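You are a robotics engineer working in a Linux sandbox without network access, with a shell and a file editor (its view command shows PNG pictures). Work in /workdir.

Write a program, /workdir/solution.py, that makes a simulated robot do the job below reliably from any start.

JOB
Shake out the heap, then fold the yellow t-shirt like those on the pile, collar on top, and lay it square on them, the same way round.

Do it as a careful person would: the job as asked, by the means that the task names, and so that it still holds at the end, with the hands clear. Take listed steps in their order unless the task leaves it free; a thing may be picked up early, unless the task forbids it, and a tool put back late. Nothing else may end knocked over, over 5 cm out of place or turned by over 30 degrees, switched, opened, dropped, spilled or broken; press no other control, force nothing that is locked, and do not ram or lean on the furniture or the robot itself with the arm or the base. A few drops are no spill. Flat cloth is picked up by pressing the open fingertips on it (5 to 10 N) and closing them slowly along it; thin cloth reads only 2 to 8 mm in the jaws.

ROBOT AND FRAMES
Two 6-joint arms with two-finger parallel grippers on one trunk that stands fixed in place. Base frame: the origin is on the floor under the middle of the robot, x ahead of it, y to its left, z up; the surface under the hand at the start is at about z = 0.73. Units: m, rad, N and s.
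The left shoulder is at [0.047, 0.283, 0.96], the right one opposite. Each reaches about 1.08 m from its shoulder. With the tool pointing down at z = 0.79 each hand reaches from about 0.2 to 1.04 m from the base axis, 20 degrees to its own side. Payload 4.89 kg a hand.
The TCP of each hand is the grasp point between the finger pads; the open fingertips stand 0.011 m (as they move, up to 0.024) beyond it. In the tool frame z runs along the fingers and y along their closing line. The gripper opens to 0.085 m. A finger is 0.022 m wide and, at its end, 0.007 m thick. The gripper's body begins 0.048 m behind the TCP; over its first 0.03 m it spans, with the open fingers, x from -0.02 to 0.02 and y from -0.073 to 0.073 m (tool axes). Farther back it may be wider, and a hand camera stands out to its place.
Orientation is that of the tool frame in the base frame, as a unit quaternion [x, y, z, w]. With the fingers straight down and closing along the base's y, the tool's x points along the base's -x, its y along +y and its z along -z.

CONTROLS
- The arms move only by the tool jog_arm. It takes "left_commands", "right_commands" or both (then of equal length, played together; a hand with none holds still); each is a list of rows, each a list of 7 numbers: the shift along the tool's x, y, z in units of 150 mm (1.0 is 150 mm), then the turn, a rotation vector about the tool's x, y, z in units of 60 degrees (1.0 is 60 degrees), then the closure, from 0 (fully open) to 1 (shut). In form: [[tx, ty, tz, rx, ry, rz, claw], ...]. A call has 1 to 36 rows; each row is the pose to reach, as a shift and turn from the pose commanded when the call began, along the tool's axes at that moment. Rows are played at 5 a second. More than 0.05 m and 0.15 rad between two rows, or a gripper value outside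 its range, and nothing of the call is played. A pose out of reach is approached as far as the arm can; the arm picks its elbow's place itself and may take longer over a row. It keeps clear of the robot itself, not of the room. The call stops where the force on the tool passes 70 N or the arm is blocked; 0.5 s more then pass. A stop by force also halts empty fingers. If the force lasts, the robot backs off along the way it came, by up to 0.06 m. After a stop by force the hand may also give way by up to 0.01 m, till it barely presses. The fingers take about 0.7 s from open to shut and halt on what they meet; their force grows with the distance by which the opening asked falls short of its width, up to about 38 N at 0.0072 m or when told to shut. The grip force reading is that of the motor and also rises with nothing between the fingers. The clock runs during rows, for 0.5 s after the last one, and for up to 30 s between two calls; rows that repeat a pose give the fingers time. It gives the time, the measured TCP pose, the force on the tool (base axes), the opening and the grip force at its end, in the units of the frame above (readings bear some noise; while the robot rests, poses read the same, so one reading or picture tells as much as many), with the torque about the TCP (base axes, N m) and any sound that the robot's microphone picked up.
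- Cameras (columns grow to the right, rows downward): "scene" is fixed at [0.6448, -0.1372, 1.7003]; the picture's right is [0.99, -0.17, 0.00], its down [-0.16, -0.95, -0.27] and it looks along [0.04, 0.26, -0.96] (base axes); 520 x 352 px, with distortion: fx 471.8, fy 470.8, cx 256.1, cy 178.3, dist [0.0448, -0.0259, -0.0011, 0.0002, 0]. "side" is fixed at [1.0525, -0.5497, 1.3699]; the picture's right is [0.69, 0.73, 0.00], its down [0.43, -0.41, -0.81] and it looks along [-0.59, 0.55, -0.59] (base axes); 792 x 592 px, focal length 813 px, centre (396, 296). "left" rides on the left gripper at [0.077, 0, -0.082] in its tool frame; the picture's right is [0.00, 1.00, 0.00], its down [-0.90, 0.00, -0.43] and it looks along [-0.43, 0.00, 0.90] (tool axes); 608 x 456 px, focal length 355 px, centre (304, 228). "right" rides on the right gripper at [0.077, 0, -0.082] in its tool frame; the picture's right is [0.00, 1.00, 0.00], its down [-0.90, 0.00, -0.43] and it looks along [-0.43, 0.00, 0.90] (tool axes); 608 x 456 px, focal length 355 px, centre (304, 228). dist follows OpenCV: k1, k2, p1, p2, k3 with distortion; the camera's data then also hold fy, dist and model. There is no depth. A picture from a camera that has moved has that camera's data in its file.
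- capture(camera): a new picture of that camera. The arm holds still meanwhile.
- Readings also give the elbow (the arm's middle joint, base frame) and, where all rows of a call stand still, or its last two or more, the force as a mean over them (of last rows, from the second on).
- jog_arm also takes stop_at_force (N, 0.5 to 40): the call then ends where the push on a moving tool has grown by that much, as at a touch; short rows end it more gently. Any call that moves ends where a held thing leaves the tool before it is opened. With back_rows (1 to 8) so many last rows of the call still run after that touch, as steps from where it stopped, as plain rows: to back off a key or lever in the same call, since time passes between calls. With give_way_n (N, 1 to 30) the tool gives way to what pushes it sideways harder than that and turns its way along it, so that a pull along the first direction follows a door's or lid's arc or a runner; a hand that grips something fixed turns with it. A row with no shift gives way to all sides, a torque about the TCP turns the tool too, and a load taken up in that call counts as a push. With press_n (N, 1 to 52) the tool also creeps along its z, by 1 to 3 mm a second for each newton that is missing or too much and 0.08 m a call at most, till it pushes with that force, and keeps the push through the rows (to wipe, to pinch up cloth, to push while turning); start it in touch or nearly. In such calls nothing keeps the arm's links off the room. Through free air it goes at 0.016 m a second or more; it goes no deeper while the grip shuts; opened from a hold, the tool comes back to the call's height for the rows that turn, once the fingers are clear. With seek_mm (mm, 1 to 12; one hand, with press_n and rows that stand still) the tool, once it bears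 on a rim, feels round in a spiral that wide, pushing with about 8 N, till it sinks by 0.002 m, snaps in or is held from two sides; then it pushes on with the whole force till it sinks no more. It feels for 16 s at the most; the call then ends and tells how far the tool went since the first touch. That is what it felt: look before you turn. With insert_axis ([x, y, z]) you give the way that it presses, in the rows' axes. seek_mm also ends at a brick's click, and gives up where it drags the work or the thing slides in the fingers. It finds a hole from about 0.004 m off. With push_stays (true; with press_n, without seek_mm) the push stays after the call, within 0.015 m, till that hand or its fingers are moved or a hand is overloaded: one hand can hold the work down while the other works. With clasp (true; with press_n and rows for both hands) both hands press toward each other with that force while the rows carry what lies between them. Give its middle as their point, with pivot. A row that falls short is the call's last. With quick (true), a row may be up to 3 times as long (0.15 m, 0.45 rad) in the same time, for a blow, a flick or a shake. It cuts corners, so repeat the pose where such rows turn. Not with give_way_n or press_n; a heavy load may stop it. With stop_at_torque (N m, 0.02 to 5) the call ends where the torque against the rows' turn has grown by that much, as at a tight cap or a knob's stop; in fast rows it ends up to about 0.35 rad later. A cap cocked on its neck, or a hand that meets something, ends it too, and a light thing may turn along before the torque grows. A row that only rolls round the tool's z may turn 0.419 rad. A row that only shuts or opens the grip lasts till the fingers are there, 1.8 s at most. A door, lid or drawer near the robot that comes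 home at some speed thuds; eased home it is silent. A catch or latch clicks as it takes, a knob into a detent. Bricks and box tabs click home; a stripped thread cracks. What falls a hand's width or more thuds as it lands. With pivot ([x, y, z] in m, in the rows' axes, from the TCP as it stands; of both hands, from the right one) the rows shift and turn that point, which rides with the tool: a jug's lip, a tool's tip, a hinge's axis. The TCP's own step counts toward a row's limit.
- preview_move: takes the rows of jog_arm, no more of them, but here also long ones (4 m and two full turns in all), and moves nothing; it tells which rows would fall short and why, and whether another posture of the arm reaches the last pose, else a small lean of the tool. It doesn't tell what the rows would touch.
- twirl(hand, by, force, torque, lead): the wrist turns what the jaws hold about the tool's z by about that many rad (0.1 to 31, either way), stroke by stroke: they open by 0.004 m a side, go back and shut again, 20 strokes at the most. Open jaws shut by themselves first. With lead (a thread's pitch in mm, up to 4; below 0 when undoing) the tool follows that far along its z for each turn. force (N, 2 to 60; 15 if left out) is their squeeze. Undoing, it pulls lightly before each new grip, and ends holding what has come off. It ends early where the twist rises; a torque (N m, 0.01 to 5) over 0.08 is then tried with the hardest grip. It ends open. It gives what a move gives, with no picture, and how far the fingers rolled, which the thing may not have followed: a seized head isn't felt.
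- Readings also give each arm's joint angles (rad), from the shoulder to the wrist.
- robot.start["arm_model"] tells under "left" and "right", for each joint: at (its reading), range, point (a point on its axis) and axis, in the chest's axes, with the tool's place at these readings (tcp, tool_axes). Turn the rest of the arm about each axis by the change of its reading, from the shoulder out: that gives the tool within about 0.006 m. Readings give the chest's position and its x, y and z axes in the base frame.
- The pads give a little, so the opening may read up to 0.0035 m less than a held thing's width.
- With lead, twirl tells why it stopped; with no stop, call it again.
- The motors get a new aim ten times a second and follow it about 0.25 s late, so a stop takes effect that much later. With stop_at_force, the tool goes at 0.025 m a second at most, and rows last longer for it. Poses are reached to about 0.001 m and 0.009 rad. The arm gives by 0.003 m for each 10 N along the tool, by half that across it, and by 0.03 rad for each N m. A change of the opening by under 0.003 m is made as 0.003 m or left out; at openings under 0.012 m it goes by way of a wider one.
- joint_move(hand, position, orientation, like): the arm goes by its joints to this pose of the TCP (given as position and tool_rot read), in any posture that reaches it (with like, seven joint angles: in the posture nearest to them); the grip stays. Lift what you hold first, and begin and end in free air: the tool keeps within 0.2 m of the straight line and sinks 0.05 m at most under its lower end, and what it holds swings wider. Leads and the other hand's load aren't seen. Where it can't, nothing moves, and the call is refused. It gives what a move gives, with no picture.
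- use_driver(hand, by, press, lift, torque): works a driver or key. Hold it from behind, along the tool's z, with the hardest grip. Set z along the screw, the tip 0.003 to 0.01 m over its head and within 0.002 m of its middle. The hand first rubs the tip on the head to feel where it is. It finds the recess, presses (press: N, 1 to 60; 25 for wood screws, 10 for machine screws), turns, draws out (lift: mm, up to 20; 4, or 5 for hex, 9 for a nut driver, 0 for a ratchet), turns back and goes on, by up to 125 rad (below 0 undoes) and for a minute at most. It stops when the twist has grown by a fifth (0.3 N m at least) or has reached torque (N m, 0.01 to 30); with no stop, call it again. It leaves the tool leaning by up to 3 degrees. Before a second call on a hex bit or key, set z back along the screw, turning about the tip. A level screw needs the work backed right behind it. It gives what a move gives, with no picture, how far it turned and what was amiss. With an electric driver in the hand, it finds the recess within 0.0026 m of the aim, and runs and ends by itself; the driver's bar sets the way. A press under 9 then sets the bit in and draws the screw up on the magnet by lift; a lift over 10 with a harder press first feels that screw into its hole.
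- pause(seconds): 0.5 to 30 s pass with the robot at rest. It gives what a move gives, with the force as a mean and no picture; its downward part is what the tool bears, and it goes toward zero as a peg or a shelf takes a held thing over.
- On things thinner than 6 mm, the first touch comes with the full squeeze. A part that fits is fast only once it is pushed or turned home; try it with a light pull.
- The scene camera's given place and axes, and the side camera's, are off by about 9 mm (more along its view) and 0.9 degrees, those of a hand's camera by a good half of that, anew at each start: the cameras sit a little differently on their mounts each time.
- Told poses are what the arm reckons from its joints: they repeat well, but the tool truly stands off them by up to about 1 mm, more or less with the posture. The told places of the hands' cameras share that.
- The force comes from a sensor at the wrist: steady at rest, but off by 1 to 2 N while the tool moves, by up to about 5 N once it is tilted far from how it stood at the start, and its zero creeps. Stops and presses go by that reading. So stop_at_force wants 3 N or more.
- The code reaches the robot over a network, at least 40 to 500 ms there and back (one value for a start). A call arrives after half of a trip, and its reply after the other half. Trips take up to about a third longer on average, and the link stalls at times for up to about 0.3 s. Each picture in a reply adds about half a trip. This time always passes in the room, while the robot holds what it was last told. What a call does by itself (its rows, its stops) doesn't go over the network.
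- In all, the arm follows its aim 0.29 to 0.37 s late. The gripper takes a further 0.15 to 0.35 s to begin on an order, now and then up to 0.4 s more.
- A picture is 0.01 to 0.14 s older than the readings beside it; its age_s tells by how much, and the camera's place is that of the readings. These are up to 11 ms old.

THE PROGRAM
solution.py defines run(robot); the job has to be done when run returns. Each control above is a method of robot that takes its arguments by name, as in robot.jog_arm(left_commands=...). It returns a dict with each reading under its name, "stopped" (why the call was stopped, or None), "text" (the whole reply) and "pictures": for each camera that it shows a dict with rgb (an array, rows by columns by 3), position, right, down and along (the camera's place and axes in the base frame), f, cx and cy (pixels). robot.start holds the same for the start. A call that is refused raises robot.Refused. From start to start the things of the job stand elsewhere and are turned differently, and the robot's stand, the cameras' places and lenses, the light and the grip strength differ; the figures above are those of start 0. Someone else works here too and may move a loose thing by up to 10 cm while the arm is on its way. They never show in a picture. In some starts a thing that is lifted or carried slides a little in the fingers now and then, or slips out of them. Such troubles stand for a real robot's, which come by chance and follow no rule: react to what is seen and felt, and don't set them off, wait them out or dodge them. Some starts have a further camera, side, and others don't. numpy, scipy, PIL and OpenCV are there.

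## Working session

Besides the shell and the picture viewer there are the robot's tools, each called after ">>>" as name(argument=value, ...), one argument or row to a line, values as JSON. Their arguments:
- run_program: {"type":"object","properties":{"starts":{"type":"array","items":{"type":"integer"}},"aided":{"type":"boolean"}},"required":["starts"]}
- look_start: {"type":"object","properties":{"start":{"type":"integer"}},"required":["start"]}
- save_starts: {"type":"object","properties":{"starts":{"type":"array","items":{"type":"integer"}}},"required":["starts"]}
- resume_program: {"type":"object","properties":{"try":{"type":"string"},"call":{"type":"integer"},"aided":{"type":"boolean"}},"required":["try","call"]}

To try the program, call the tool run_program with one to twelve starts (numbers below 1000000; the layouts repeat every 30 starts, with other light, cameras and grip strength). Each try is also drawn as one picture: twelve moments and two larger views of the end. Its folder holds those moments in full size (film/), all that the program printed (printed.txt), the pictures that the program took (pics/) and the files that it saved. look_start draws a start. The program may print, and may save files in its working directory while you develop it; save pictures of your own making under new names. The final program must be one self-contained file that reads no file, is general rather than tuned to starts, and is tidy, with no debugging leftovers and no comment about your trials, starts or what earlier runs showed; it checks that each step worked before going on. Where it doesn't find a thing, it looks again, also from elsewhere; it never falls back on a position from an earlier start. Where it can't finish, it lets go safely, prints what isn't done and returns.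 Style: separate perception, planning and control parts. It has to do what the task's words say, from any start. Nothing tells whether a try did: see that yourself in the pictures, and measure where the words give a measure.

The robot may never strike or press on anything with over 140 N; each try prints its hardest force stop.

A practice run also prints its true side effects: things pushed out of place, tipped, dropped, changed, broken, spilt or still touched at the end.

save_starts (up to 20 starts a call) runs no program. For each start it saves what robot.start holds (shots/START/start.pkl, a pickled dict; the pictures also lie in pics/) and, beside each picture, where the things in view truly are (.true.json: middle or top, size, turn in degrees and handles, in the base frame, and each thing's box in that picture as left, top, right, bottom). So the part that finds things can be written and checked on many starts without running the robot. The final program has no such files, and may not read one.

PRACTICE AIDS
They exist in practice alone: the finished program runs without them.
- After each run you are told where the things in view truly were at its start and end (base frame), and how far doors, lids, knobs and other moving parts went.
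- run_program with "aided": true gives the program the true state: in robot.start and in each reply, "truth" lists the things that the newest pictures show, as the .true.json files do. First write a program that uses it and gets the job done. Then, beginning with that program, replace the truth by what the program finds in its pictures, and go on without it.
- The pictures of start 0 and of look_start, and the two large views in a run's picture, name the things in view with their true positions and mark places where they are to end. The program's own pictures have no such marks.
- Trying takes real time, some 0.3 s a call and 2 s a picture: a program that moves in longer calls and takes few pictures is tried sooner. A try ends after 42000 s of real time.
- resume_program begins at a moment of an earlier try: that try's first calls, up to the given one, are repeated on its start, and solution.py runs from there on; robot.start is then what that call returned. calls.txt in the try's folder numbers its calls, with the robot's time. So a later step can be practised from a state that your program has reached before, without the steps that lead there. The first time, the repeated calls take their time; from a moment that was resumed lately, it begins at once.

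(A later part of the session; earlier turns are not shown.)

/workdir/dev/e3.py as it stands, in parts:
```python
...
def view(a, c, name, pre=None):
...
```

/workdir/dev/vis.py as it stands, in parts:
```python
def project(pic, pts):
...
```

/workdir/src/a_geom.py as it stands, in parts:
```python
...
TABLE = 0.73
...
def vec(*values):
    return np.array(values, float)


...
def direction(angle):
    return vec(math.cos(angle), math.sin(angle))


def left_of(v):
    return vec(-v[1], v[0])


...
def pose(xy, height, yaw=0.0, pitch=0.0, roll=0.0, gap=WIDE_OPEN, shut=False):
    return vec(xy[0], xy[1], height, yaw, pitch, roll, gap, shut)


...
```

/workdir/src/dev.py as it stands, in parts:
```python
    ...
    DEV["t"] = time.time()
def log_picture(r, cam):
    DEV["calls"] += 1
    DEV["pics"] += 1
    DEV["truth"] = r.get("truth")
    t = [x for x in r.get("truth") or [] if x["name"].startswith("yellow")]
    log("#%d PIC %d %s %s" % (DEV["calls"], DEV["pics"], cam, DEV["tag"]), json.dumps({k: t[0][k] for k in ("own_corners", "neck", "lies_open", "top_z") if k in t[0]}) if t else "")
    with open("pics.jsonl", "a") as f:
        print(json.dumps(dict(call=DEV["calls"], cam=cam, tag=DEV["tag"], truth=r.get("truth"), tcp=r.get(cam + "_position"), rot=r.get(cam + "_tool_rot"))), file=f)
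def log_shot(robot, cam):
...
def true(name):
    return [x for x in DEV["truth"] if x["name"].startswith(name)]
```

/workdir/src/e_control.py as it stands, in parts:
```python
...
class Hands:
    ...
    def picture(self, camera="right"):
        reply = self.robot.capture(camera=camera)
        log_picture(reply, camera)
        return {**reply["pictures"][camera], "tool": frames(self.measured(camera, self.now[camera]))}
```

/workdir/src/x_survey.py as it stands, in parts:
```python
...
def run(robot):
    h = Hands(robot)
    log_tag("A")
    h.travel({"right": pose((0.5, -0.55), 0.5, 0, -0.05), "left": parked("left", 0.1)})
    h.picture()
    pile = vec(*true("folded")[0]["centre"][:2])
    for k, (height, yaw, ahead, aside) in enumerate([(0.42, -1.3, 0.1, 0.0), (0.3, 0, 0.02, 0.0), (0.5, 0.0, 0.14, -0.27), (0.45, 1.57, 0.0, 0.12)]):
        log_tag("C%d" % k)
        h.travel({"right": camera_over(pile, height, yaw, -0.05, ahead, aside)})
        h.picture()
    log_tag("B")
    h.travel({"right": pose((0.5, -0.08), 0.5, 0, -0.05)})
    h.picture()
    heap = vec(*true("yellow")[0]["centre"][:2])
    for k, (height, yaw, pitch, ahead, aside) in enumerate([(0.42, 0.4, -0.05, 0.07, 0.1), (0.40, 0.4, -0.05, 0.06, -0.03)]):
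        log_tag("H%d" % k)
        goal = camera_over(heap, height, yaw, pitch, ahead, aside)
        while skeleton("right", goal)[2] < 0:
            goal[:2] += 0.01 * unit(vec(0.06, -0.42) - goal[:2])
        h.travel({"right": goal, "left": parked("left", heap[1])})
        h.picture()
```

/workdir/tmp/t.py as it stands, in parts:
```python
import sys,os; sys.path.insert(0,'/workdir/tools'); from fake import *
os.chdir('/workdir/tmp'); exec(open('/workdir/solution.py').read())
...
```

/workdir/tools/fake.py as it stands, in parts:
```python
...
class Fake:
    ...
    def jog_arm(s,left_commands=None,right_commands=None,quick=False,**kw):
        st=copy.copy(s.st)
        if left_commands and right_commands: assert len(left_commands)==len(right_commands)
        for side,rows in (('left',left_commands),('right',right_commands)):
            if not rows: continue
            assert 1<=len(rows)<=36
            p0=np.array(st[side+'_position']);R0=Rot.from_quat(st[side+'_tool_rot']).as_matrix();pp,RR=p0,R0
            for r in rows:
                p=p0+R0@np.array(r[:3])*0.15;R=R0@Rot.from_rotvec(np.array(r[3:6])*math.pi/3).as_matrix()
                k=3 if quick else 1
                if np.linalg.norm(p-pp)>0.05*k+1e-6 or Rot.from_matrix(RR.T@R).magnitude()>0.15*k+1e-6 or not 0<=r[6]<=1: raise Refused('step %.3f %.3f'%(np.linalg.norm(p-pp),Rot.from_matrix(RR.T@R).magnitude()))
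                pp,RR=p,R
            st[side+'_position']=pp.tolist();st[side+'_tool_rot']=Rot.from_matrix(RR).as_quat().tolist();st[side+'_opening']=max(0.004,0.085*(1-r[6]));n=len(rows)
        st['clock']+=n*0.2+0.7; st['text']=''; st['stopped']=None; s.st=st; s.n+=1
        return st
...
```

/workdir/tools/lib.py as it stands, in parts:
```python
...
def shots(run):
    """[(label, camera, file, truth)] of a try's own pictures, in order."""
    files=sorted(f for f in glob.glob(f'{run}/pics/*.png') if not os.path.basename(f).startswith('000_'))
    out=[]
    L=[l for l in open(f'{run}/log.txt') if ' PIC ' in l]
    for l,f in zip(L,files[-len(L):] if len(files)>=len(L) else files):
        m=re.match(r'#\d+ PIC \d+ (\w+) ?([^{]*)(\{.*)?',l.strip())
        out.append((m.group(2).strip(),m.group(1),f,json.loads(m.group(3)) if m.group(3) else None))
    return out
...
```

View /workdir/tmp/a.png

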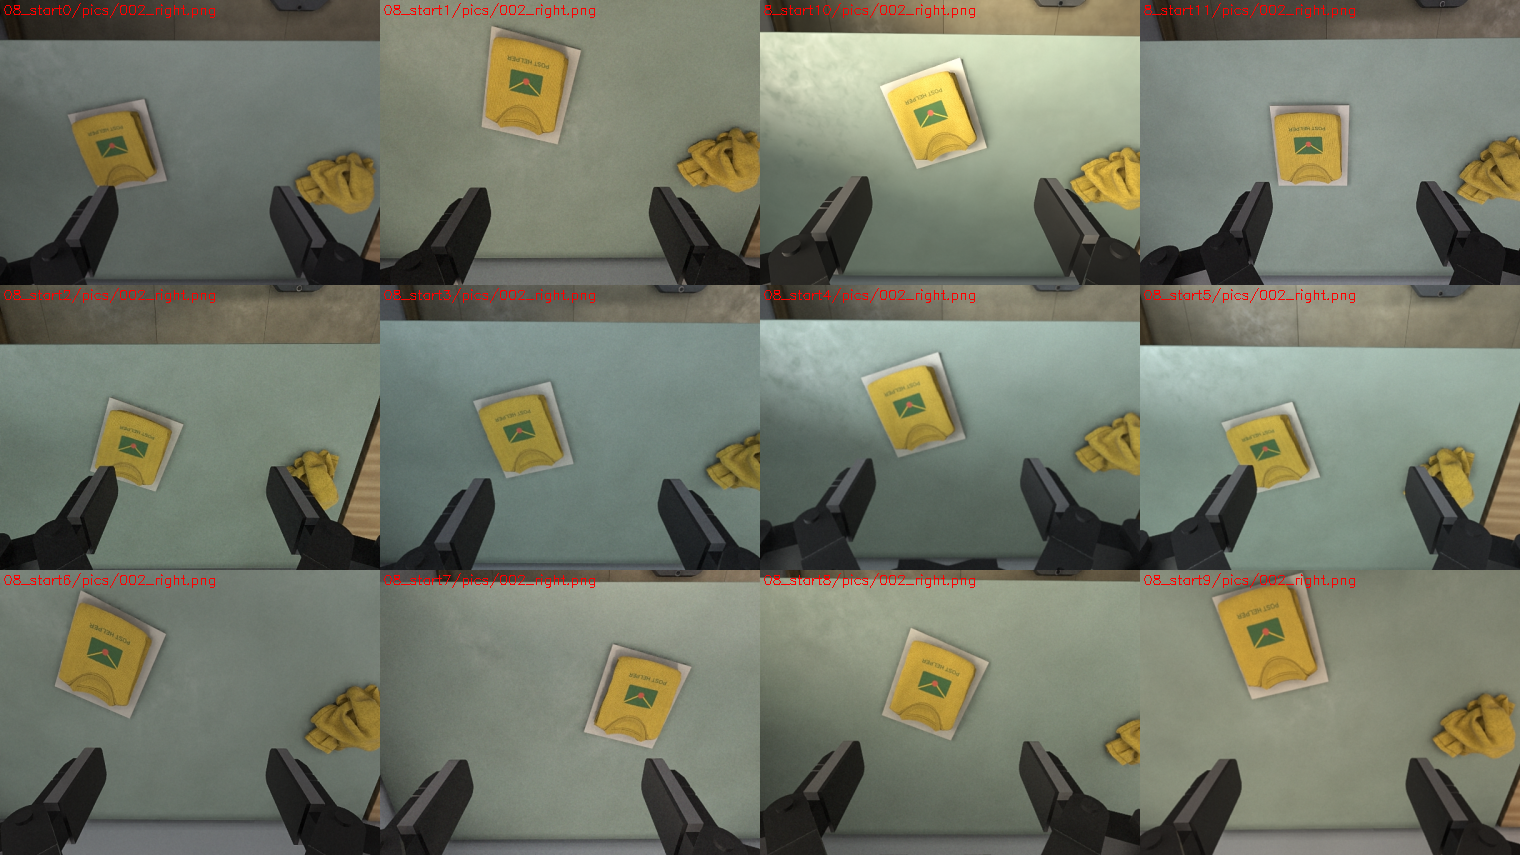

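```bash
cd /workdir; cat > src/b_see.py <<'E'

# ---------------------------------------------------------------- perception: pictures

class Chart:
    """A square raster on a level plane; rows run along `axis`, columns to the left of it."""

    def __init__(self, centre, half, cell=0.002, axis=(1.0, 0.0)):
        self.centre, self.cell = np.asarray(centre[:2], float), cell
        self.axes = np.array([axis, left_of(axis)], float)
        self.middle = round(half / cell)
        self.points = self.place(np.moveaxis(np.indices((2 * self.middle + 1,) * 2), 0, -1))

    def place(self, cells):
        return self.centre + (cells - self.middle) * self.cell @ self.axes

    def cell_of(self, xy):
        return (xy - self.centre) @ self.axes.T / self.cell + self.middle


class View:
    """A picture of a hand's camera, with the camera's place corrected by `mount`."""

    def __init__(self, picture, mount=np.zeros(6)):
        self.picture = picture
        self.rgb = cv2.GaussianBlur(picture["rgb"].astype(np.float32), (0, 0), 0.7)
        self.focal, self.middle = picture["f"], vec(picture["cx"], picture["cy"])
        self.remount(mount)
        red, green, blue = np.moveaxis(self.rgb, -1, 0)
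        light = red + green + blue
        yellowness = (np.minimum(red, green) - blue) / (light + 12)
        self.yellow = (yellowness > 0.16) & (green > 0.66 * red)
        rows, columns = np.indices(light.shape)
        low = (rows > 0.55 * len(light)) & (abs(columns - self.middle[0]) > 0.2 * self.focal)
        dark = low & ~self.yellow & (light < 0.5 * np.median(light[low & (rows < 0.63 * len(light))]))
        self.fingers = grow(largest_parts(shrink(dark, 2), 2), 14) & ~self.yellow

    def remount(self, mount):
        told = np.array([self.picture[name] for name in ("right", "down", "along")], float)
        self.position = self.picture["position"] + mount[:3] @ told
        self.axes = Rotation.from_rotvec(mount[3:]).as_matrix().T @ told

    def pixels(self, xy, height):
        offset = np.concatenate([xy, np.full(xy.shape[:-1] + (1,), TABLE + height)], -1) - self.position
        seen = offset @ self.axes.T
        return self.middle + self.focal * seen[..., :2] / np.maximum(seen[..., 2:], 1e-3)

    def ground(self, pixels, height):
        ray = (pixels - self.middle) / self.focal @ self.axes[:2] + self.axes[2]
        return self.position[:2] + ray[..., :2] * (TABLE + height - self.position[2]) / ray[..., 2:]

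    def flat(self, image, chart, height):
        """The image as it would lie on the chart, at this height over the table."""
        where = np.clip(self.pixels(chart.points, height), -9, 9999).astype(np.float32)
        laid = cv2.remap(image.astype(np.float32), where, None, cv2.INTER_LINEAR)
        return laid > 0.5 if image.dtype == bool else laid


def disc(radius):
    return cv2.getStructuringElement(cv2.MORPH_ELLIPSE, (2 * radius + 1,) * 2)


def grow(mask, radius):
    return cv2.dilate(mask.astype(np.uint8), disc(radius)) > 0


def shrink(mask, radius):
    return cv2.erode(mask.astype(np.uint8), disc(radius)) > 0


def parts(mask, least=1):
    """The connected parts of a mask, the largest first."""
    labels, _ = ndimage.label(mask)
    sizes = np.bincount(labels.ravel())[1:]
    return (labels == i + 1 for i in np.argsort(-sizes) if sizes[i] >= least)


def largest_parts(mask, count=1):
    return sum(itertools.islice(parts(mask), count), np.zeros(mask.shape, int)) > 0


def outline(mask, chart):
    contours, _ = cv2.findContours(mask.astype(np.uint8), cv2.RETR_EXTERNAL, cv2.CHAIN_APPROX_NONE)
    return chart.place(max(contours, key=len)[:, 0, ::-1].astype(float))


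class Blob:
    """A patch of yellow cloth, laid out on a chart."""

    def __init__(self, mask, chart, whole=True):
        self.mask, self.chart, self.whole = mask, chart, whole
        self.points = chart.points[mask]
        self.centre = self.points.mean(0)
        self.area = len(self.points) * chart.cell ** 2
        self.rim = outline(mask, chart)
        _, (first, second), angle = cv2.minAreaRect((self.rim * 1000).astype(np.float32))
        self.axis = direction(math.radians(angle + (90 if second > first else 0)))
        self.length, self.width = max(first, second) / 1000, min(first, second) / 1000
        self.fill = self.area / max(self.length * self.width, 1e-6)


def yellow_blobs(view, chart, height):
    seen = view.flat(~view.fingers, chart, height)
    cloth = grow(shrink(view.flat(view.yellow, chart, height), 1), 1)
    cloth = ndimage.binary_fill_holes(cloth)
    return [Blob(part, chart, not (grow(part, 2) & ~seen).any())
            for part in parts(cloth, 0.004 / chart.cell ** 2)]

E
cat > tools/dl.py <<'E'
import sys, json, glob, pickle, os, re
sys.path.insert(0,'/workdir/tools')
for m in sorted(glob.glob('/workdir/src/[a-e]*_*.py')): exec(open(m).read())
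def log(*a): pass
def loadpic(f):
    p=json.load(open(f.replace('.png','.json')))
    for k in ('position','right','down','along','dist'):
        if k in p: p[k]=np.array(p[k],float)
    p['rgb']=cv2.imread(f)[...,::-1].copy()
    return p
def save(f,im): cv2.imwrite(f,np.ascontiguousarray(np.clip(im,0,255).astype(np.uint8)[...,::-1]))
def label(im,t,y=14):
    im=np.ascontiguousarray(np.clip(im,0,255).astype(np.uint8)); cv2.putText(im,t,(3,y),0,0.45,(255,0,0),1); return im
def tile(ims,cols,s=1):
    H=max(i.shape[0] for i in ims);W=max(i.shape[1] for i in ims); M=np.zeros((H*((len(ims)+cols-1)//cols),W*cols,3),np.uint8)
    for k,i in enumerate(ims): M[k//cols*H:k//cols*H+i.shape[0],k%cols*W:k%cols*W+i.shape[1]]=i
    return M if s==1 else cv2.resize(M,None,fx=s,fy=s,interpolation=cv2.INTER_AREA)
def shots(run):
    files=sorted(f for f in glob.glob(f'{run}/pics/*.png') if not os.path.basename(f).startswith('000_'))
    L=[json.loads(l) for l in open(f'{run}/pics.jsonl')] if os.path.exists(f'{run}/pics.jsonl') else []
    for l,f in zip(L,files[-len(L):]): l['file']=f
    return L
def shirt(l): return ([t for t in l['truth'] or [] if t['name'].startswith('yellow')]+[None])[0]
def up(im): return np.ascontiguousarray(np.clip(im,0,255).astype(np.uint8)[::-1,::-1])
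def px(ch,xy):
    c=2*ch.middle-ch.cell_of(np.asarray(xy,float)[...,:2]); return np.round(c[...,::-1]).astype(int)
def dot(im,ch,xy,col=(255,0,0),r=2): cv2.circle(im,tuple(int(v) for v in px(ch,xy)),r,col,-1)
def poly(im,ch,pts,col=(255,0,0),closed=True): cv2.polylines(im,[px(ch,pts).astype(np.int32)],closed,col,1)
def runs(n): return sorted(glob.glob(f'/workdir/runs/{n:03d}_start*'),key=lambda s:int(re.findall(r'start(\d+)',s)[0]))
E
cat > tmp/v.py <<'E'
exec(open('/workdir/tools/dl.py').read())
ims=[]
for r in runs(8):
    v=View(loadpic(r+'/pics/002_right.png')); im=v.rgb.copy(); im[v.fingers]*=[1,.3,1]; im[v.yellow&~shrink(v.yellow,1)]=[255,0,0]; ims.append(im)
    ch=Chart((0.7,-0.4),0.75,0.004)
    print(r[-8:],[(b.centre.round(3).tolist(),round(b.length,3),round(b.width,3),round(b.fill,2),b.whole) for b in yellow_blobs(v,ch,0.04)])
save('tmp/a.png',tile(ims,4,0.62))
E
python3 tmp/v.py
```

```text
8_start0 [([0.685, -0.754], 0.212, 0.185, 0.94, False), ([0.796, -0.104], 0.222, 0.209, 0.72, False)]
8_start1 [([0.517, -0.66], 0.215, 0.18, 0.95, True), ([0.723, -0.114], 0.247, 0.186, 0.72, False)]
8_start2 [([0.725, -0.711], 0.214, 0.177, 0.91, False), ([0.824, -0.166], 0.221, 0.129, 0.66, False)]
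8_start3 [([0.686, -0.684], 0.217, 0.186, 0.93, True), ([0.787, -0.058], 0.188, 0.147, 0.71, False)]
8_start4 [([0.611, -0.649], 0.207, 0.177, 0.95, True), ([0.722, -0.086], 0.205, 0.172, 0.67, False)]
8_start5 [([0.736, -0.722], 0.212, 0.185, 0.89, False), ([0.81, -0.18], 0.217, 0.123, 0.66, False)]
8_start6 [([0.517, -0.764], 0.214, 0.183, 0.95, True), ([0.692, -0.111], 0.214, 0.196, 0.71, False)]
8_start7 [([0.628, -0.369], 0.217, 0.187, 0.91, True)]
8_start8 [([0.593, -0.596], 0.212, 0.175, 0.95, True), ([0.759, -0.038], 0.148, 0.091, 0.74, False)]
8_start9 [([0.471, -0.694], 0.219, 0.186, 0.94, True), ([0.712, -0.13], 0.236, 0.192, 0.72, True)]
_start10 [([0.594, -0.591], 0.215, 0.182, 0.94, True), ([0.786, -0.072], 0.221, 0.194, 0.7, False)]
_start11 [([0.681, -0.606], 0.208, 0.172, 0.97, True), ([0.762, -0.074], 0.215, 0.176, 0.72, False)]
```

View /workdir/tmp/a.png

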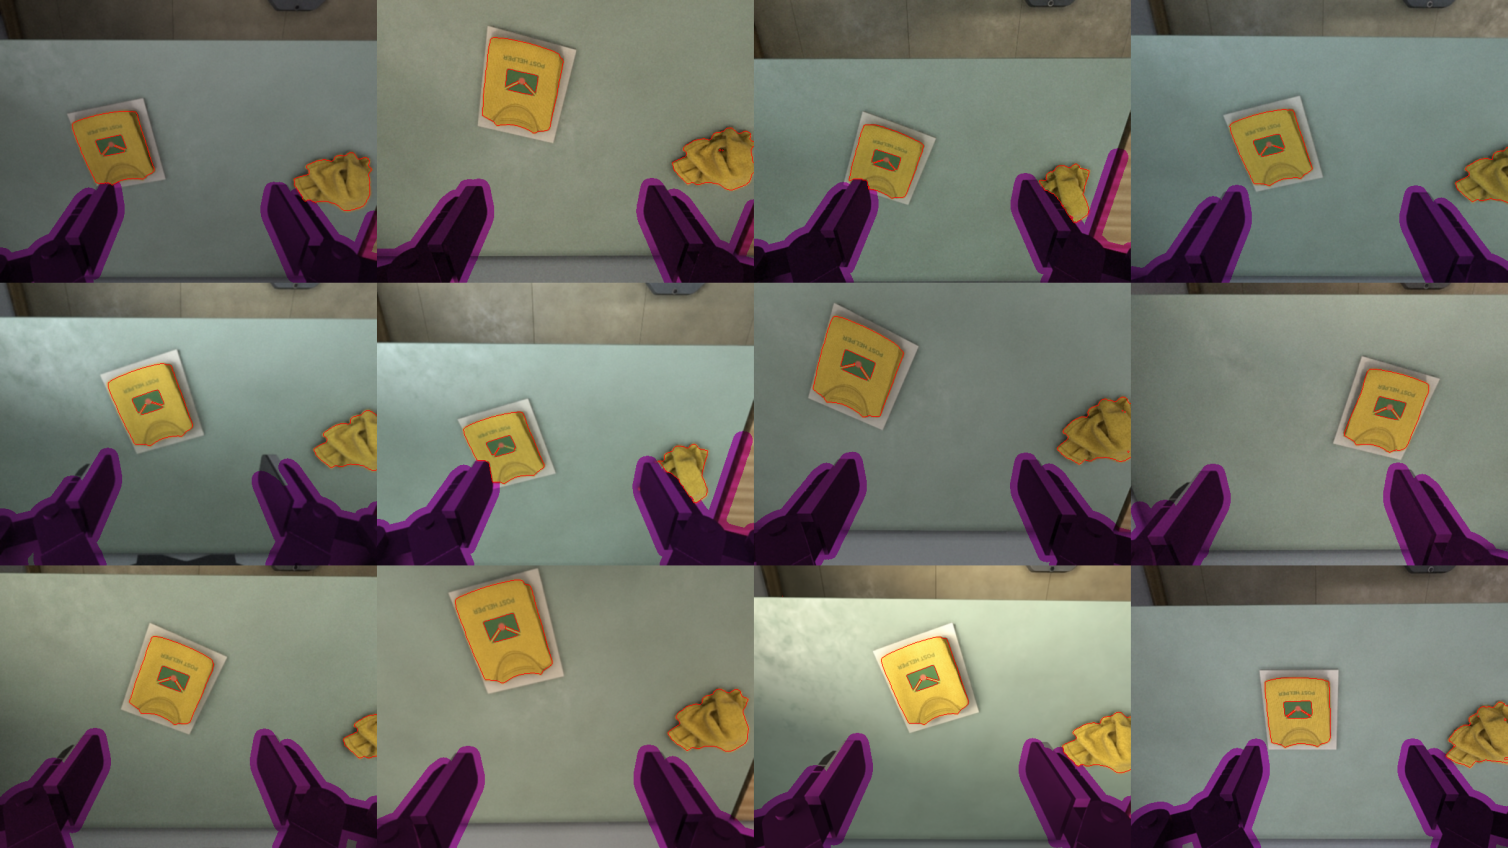

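```bash
cd /workdir; python3 - <<'E'
import re
s=open('src/b_see.py').read()
a=s.index("        rows, columns = np.indices"); b=s.index("    def remount")
s=s[:a]+"\n"+s[b:]
s=s.replace('''    def pixels(self, xy, height):
        offset = np.concatenate([xy, np.full(xy.shape[:-1] + (1,), TABLE + height)], -1) - self.position
        seen = offset @ self.axes.T
        return self.middle + self.focal * seen[..., :2] / np.maximum(seen[..., 2:], 1e-3)
''','''    def project(self, points):
        seen = (points - self.position) @ self.axes.T
        return self.middle + self.focal * seen[..., :2] / np.maximum(seen[..., 2:], 1e-3)

    def pixels(self, xy, height):
        return self.project(np.concatenate([xy, np.full(xy.shape[:-1] + (1,), TABLE + height)], -1))

    def fingers(self):
        """Where the hand's own open fingers may hide the table."""
        tcp, rot = self.picture["tool"]
        mask = np.zeros(self.yellow.shape, np.uint8)
        for side in (-1, 1):
            for box in (((-0.011, 0.011), (0.042, 0.05), (-0.03, 0.011)),
                        ((-0.02, 0.02), (0.035, 0.075), (-0.07, -0.022))):
                corners = tcp + (np.array(list(itertools.product(*box))) * vec(1, side, 1)) @ rot.T
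                cv2.fillConvexPoly(mask, cv2.convexHull(self.project(corners).astype(np.int32)), 1)
        return grow(mask, 10) & ~self.yellow
''')
s=s.replace("view.flat(~view.fingers,","view.flat(~view.fingers(),")
open('src/b_see.py','w').write(s)
s=open('src/e_control.py').read()
s=s.replace('''        log_picture(reply, camera)
''','''        log_picture(reply, camera, self.reading)
''')
open('src/e_control.py','w').write(s)
s=open('src/dev.py').read()
s=s.replace("def log_picture(r, cam):","def log_picture(r, cam, rd={}):").replace('tcp=r.get(cam + "_position"), rot=r.get(cam + "_tool_rot")','tcp=list(rd.get(cam + "_position", [])), rot=list(rd.get(cam + "_tool_rot", []))')
open('src/dev.py','w').write(s)
s=open('src/x_survey.py').read()
s=s.replace('''    h.picture()
    pile = vec(*true("folded")[0]["centre"][:2])
''','''    pile = max(yellow_blobs(View(h.picture()), Chart((0.7, -0.4), 0.75, 0.004), 0.04), key=lambda b: b.fill).centre
''').replace("pose((0.5, -0.55), 0.5, 0, -0.05)","pose((0.48, -0.6), 0.5, 0, -0.05)")
open('src/x_survey.py','w').write(s)
s=open('tools/dl.py').read()
s+='''
def pic(l):
    p=loadpic(l['file'])
    if l.get('tcp'): p['tool']=(np.array(l['tcp']),Rotation.from_quat(l['rot']).as_matrix())
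    return p
'''
open('tools/dl.py','w').write(s)
E
cat src/a_geom.py src/dev.py src/b_see.py src/c_arm.py src/e_control.py src/x_survey.py > solution.py
cat > tmp/t.py <<'E'
import sys,os; sys.path.insert(0,'/workdir/tools'); exec(open('/workdir/tools/dl.py').read()); from fake import *
os.chdir('/workdir/tmp'); exec(open('/workdir/solution.py').read())
for i in range(12):
    f=Fake(i,picture=lambda s,c:loadpic(f'/workdir/runs/008_start{i}/pics/002_right.png'))
    run(f); print(i,round(f.st['clock']),end='; ')
E
python3 tmp/t.py
```

```text
0 21; 1 21; 2 22; 3 21; 4 21; 5 22; 6 21; 7 22; 8 21; 9 21; 10 21; 11 21; 
```

>>> run_program(
  starts=[0,2,4,6,7,9,10,11,13,16,18,23],
  aided=true,
)

```text
start 0: the program ran to its end; ended at 30 s after 16 calls; force stops 0; side effects: none; picture: runs/009_start0/film.png
truly, at the start (base frame, m): yellow t-shirt middle [0.791, -0.098, 0.762], its own corners (two of the hem, then the upper outer ends) [[0.716, -0.073, 0.731], [0.786, -0.092, 0.731], [0.801, -0.208, 0.731], [0.769, -0.006, 0.731]], the middle of its top edge [0.861, -0.15, 0.735], 20% lying open; red tape gun middle [0.756, 0.374, 0.759], turned 10.0 degrees
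truly, at the end (base frame, m): yellow t-shirt middle [0.791, -0.098, 0.762], its own corners (two of the hem, then the upper outer ends) [[0.716, -0.073, 0.731], [0.786, -0.092, 0.731], [0.801, -0.208, 0.731], [0.769, -0.006, 0.731]], the middle of its top edge [0.861, -0.15, 0.735], 20% lying open; red tape gun middle [0.756, 0.374, 0.759], turned 10.0 degrees

start 2: the program ran to its end; ended at 24 s after 16 calls; force stops 0; side effects: none; picture: runs/009_start2/film.png
truly, at the start (base frame, m): yellow t-shirt middle [0.856, -0.179, 0.762], its own corners (two of the hem, then the upper outer ends) [[0.778, -0.191, 0.731], [0.849, -0.176, 0.731], [0.915, -0.273, 0.731], [0.794, -0.108, 0.731]], the middle of its top edge [0.942, -0.193, 0.735], 20% lying open; red tape gun middle [0.806, 0.274, 0.759], turned 10.0 degrees
truly, at the end (base frame, m): yellow t-shirt middle [0.856, -0.179, 0.762], its own corners (two of the hem, then the upper outer ends) [[0.778, -0.191, 0.731], [0.849, -0.176, 0.731], [0.915, -0.273, 0.731], [0.794, -0.108, 0.731]], the middle of its top edge [0.942, -0.193, 0.735], 20% lying open; red tape gun middle [0.806, 0.274, 0.759], turned 10.0 degrees

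start 4: the program ran to its end; ended at 27 s after 16 calls; force stops 0; side effects: none; picture: runs/009_start4/film.png
truly, at the start (base frame, m): yellow t-shirt middle [0.733, -0.035, 0.762], its own corners (two of the hem, then the upper outer ends) [[0.654, -0.03, 0.731], [0.727, -0.03, 0.731], [0.771, -0.139, 0.731], [0.688, 0.048, 0.731]], the middle of its top edge [0.814, -0.067, 0.735], 21% lying open; red tape gun middle [0.756, 0.424, 0.759], turned 10.0 degrees; folded yellow t-shirt middle [0.624, -0.648, 0.769], turned -71.0 degrees; folded yellow t-shirt middle [0.628, -0.641, 0.748], turned -74.0 degrees; pile board middle [0.628, -0.642, 0.734], turned -72.0 degrees
truly, at the end (base frame, m): yellow t-shirt middle [0.733, -0.035, 0.762], its own corners (two of the hem, then the upper outer ends) [[0.654, -0.03, 0.731], [0.727, -0.03, 0.731], [0.771, -0.139, 0.731], [0.688, 0.048, 0.731]], the middle of its top edge [0.814, -0.067, 0.735], 21% lying open; red tape gun middle [0.756, 0.424, 0.759], turned 10.0 degrees

start 6: the program ran to its end; ended at 24 s after 16 calls; force stops 0; side effects: none; picture: runs/009_start6/film.png
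truly, at the start (base frame, m): yellow t-shirt middle [0.691, -0.089, 0.762], its own corners (two of the hem, then the upper outer ends) [[0.613, -0.102, 0.731], [0.684, -0.086, 0.731], [0.75, -0.183, 0.731], [0.629, -0.018, 0.731]], the middle of its top edge [0.776, -0.104, 0.735], 21% lying open; red tape gun middle [0.606, 0.374, 0.759], turned 10.0 degrees; folded yellow t-shirt middle [0.522, -0.766, 0.769], turned -115.0 degrees
truly, at the end (base frame, m): yellow t-shirt middle [0.691, -0.089, 0.762], its own corners (two of the hem, then the upper outer ends) [[0.613, -0.102, 0.731], [0.684, -0.086, 0.731], [0.75, -0.183, 0.731], [0.629, -0.018, 0.731]], the middle of its top edge [0.776, -0.104, 0.735], 21% lying open; red tape gun middle [0.606, 0.374, 0.759], turned 10.0 degrees

start 7: the program ran to its end; ended at 27 s after 16 calls; force stops 0; side effects: none; picture: runs/009_start7/film.png
truly, at the start (base frame, m): yellow t-shirt middle [0.754, 0.187, 0.762], its own corners (two of the hem, then the upper outer ends) [[0.676, 0.172, 0.731], [0.746, 0.19, 0.731], [0.816, 0.096, 0.731], [0.689, 0.256, 0.731]], the middle of its top edge [0.84, 0.176, 0.735], 20% lying open; red tape gun middle [0.706, 0.674, 0.759], turned 10.0 degrees
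truly, at the end (base frame, m): yellow t-shirt middle [0.754, 0.187, 0.762], its own corners (two of the hem, then the upper outer ends) [[0.676, 0.172, 0.731], [0.746, 0.19, 0.731], [0.816, 0.096, 0.731], [0.689, 0.256, 0.731]], the middle of its top edge [0.84, 0.176, 0.735], 20% lying open; red tape gun middle [0.706, 0.674, 0.759], turned 10.0 degrees

start 9: the program ran to its end; ended at 25 s after 16 calls; force stops 0; side effects: none; picture: runs/009_start9/film.png
truly, at the start (base frame, m): yellow t-shirt middle [0.718, -0.11, 0.762], its own corners (two of the hem, then the upper outer ends) [[0.639, -0.111, 0.731], [0.712, -0.106, 0.731], [0.763, -0.211, 0.731], [0.667, -0.03, 0.731]], the middle of its top edge [0.801, -0.136, 0.735], 21% lying open; red tape gun middle [0.656, 0.374, 0.759], turned 10.0 degrees; folded yellow t-shirt middle [0.478, -0.686, 0.769], turned -75.0 degrees
truly, at the end (base frame, m): yellow t-shirt middle [0.718, -0.11, 0.762], its own corners (two of the hem, then the upper outer ends) [[0.639, -0.111, 0.731], [0.712, -0.106, 0.731], [0.763, -0.211, 0.731], [0.667, -0.03, 0.731]], the middle of its top edge [0.801, -0.136, 0.735], 21% lying open; red tape gun middle [0.656, 0.374, 0.759], turned 10.0 degrees

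start 10: the program ran to its end; ended at 22 s after 16 calls; force stops 0; side effects: none; picture: runs/009_start10/film.png
truly, at the start (base frame, m): yellow t-shirt middle [0.787, -0.049, 0.762], its own corners (two of the hem, then the upper outer ends) [[0.709, -0.036, 0.731], [0.781, -0.043, 0.731], [0.814, -0.156, 0.731], [0.75, 0.038, 0.731]], the middle of its top edge [0.864, -0.089, 0.735], 21% lying open; red tape gun middle [0.756, 0.424, 0.759], turned 10.0 degrees; folded yellow t-shirt middle [0.605, -0.593, 0.769], turned -70.0 degrees; folded yellow t-shirt middle [0.608, -0.585, 0.748], turned -72.0 degrees; pile board middle [0.608, -0.587, 0.734], turned -71.0 degrees
truly, at the end (base frame, m): yellow t-shirt middle [0.787, -0.049, 0.762], its own corners (two of the hem, then the upper outer ends) [[0.709, -0.036, 0.731], [0.781, -0.043, 0.731], [0.814, -0.156, 0.731], [0.75, 0.038, 0.731]], the middle of its top edge [0.864, -0.089, 0.735], 21% lying open; red tape gun middle [0.756, 0.424, 0.759], turned 10.0 degrees

start 11: the program ran to its end; ended at 23 s after 16 calls; force stops 0; side effects: none; picture: runs/009_start11/film.png
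truly, at the start (base frame, m): yellow t-shirt middle [0.768, -0.058, 0.762], its own corners (two of the hem, then the upper outer ends) [[0.694, -0.084, 0.731], [0.761, -0.056, 0.731], [0.843, -0.139, 0.731], [0.694, 0.001, 0.731]], the middle of its top edge [0.855, -0.057, 0.735], 20% lying open; red tape gun middle [0.756, 0.424, 0.759], turned 10.0 degrees
truly, at the end (base frame, m): yellow t-shirt middle [0.768, -0.058, 0.762], its own corners (two of the hem, then the upper outer ends) [[0.694, -0.084, 0.731], [0.761, -0.056, 0.731], [0.843, -0.139, 0.731], [0.694, 0.001, 0.731]], the middle of its top edge [0.855, -0.057, 0.735], 20% lying open; red tape gun middle [0.756, 0.424, 0.759], turned 10.0 degrees

start 13: the program ran to its end; ended at 22 s after 16 calls; force stops 0; side effects: none; picture: runs/009_start13/film.png
truly, at the start (base frame, m): yellow t-shirt middle [0.613, -0.012, 0.762], its own corners (two of the hem, then the upper outer ends) [[0.535, 0.0, 0.731], [0.607, -0.007, 0.731], [0.641, -0.119, 0.731], [0.575, 0.074, 0.731]], the middle of its top edge [0.69, -0.052, 0.735], 20% lying open; red tape gun middle [0.606, 0.474, 0.759], turned 10.0 degrees
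truly, at the end (base frame, m): yellow t-shirt middle [0.613, -0.012, 0.762], its own corners (two of the hem, then the upper outer ends) [[0.535, 0.0, 0.731], [0.607, -0.007, 0.731], [0.641, -0.119, 0.731], [0.575, 0.074, 0.731]], the middle of its top edge [0.69, -0.052, 0.735], 20% lying open; red tape gun middle [0.606, 0.474, 0.759], turned 10.0 degrees

start 16: the program ran to its end; ended at 27 s after 16 calls; force stops 0; side effects: none; picture: runs/009_start16/film.png
truly, at the start (base frame, m): yellow t-shirt middle [0.736, -0.216, 0.762], its own corners (two of the hem, then the upper outer ends) [[0.659, -0.199, 0.731], [0.731, -0.21, 0.731], [0.757, -0.324, 0.731], [0.704, -0.127, 0.731]], the middle of its top edge [0.811, -0.26, 0.735], 21% lying open; red tape gun middle [0.756, 0.224, 0.759], turned 10.0 degrees
truly, at the end (base frame, m): yellow t-shirt middle [0.736, -0.216, 0.762], its own corners (two of the hem, then the upper outer ends) [[0.659, -0.199, 0.731], [0.731, -0.21, 0.731], [0.757, -0.324, 0.731], [0.704, -0.127, 0.731]], the middle of its top edge [0.811, -0.26, 0.735], 21% lying open; red tape gun middle [0.756, 0.224, 0.759], turned 10.0 degrees

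start 18: the program ran to its end; ended at 25 s after 16 calls; force stops 0; side effects: none; picture: runs/009_start18/film.png
truly, at the start (base frame, m): yellow t-shirt middle [0.702, -0.226, 0.762], its own corners (two of the hem, then the upper outer ends) [[0.623, -0.227, 0.731], [0.696, -0.221, 0.731], [0.748, -0.326, 0.731], [0.651, -0.146, 0.731]], the middle of its top edge [0.785, -0.251, 0.735], 21% lying open; red tape gun middle [0.656, 0.224, 0.759], turned 10.0 degrees; folded yellow t-shirt middle [0.594, -0.812, 0.769], turned -104.0 degrees; folded yellow t-shirt middle [0.6, -0.807, 0.748], turned -106.0 degrees
truly, at the end (base frame, m): yellow t-shirt middle [0.702, -0.226, 0.762], its own corners (two of the hem, then the upper outer ends) [[0.623, -0.227, 0.731], [0.696, -0.221, 0.731], [0.748, -0.326, 0.731], [0.651, -0.146, 0.731]], the middle of its top edge [0.785, -0.251, 0.735], 21% lying open; red tape gun middle [0.656, 0.224, 0.759], turned 10.0 degrees

start 23: the program ran to its end; ended at 25 s after 16 calls; force stops 0; side effects: none; picture: runs/009_start23/film.png
truly, at the start (base frame, m): yellow t-shirt middle [0.759, 0.259, 0.762], its own corners (two of the hem, then the upper outer ends) [[0.681, 0.267, 0.731], [0.753, 0.264, 0.731], [0.793, 0.153, 0.731], [0.718, 0.343, 0.731]], the middle of its top edge [0.838, 0.223, 0.735], 21% lying open; red tape gun middle [0.706, 0.674, 0.759], turned 10.0 degrees; folded yellow t-shirt middle [0.653, -0.401, 0.769], turned -92.0 degrees; folded yellow t-shirt middle [0.659, -0.395, 0.748], turned -94.0 degrees; pile board middle [0.658, -0.397, 0.734], turned -93.0 degrees
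truly, at the end (base frame, m): yellow t-shirt middle [0.759, 0.259, 0.762], its own corners (two of the hem, then the upper outer ends) [[0.681, 0.267, 0.731], [0.753, 0.264, 0.731], [0.793, 0.153, 0.731], [0.718, 0.343, 0.731]], the middle of its top edge [0.838, 0.223, 0.735], 21% lying open; red tape gun middle [0.706, 0.674, 0.759], turned 10.0 degrees
```

```bash
cd /workdir; grep -h -E "reach|lean|block|stop" runs/009_start*/log.txt | cut -c1-300 | head; cat > tmp/v.py <<'E'
exec(open('/workdir/tools/dl.py').read())
ims=[]
for r in [runs(9)[i] for i in (1,4,10)]:
  for l in shots(r):
    v=View(pic(l)); im=v.rgb.copy(); im[v.fingers()]*=[1,.5,1]; ims.append(label(im,r[-7:]+l['tag']))
save('tmp/a.png',tile(ims,4,0.55))
E
python3 tmp/v.py
```

```text
(no output)
```

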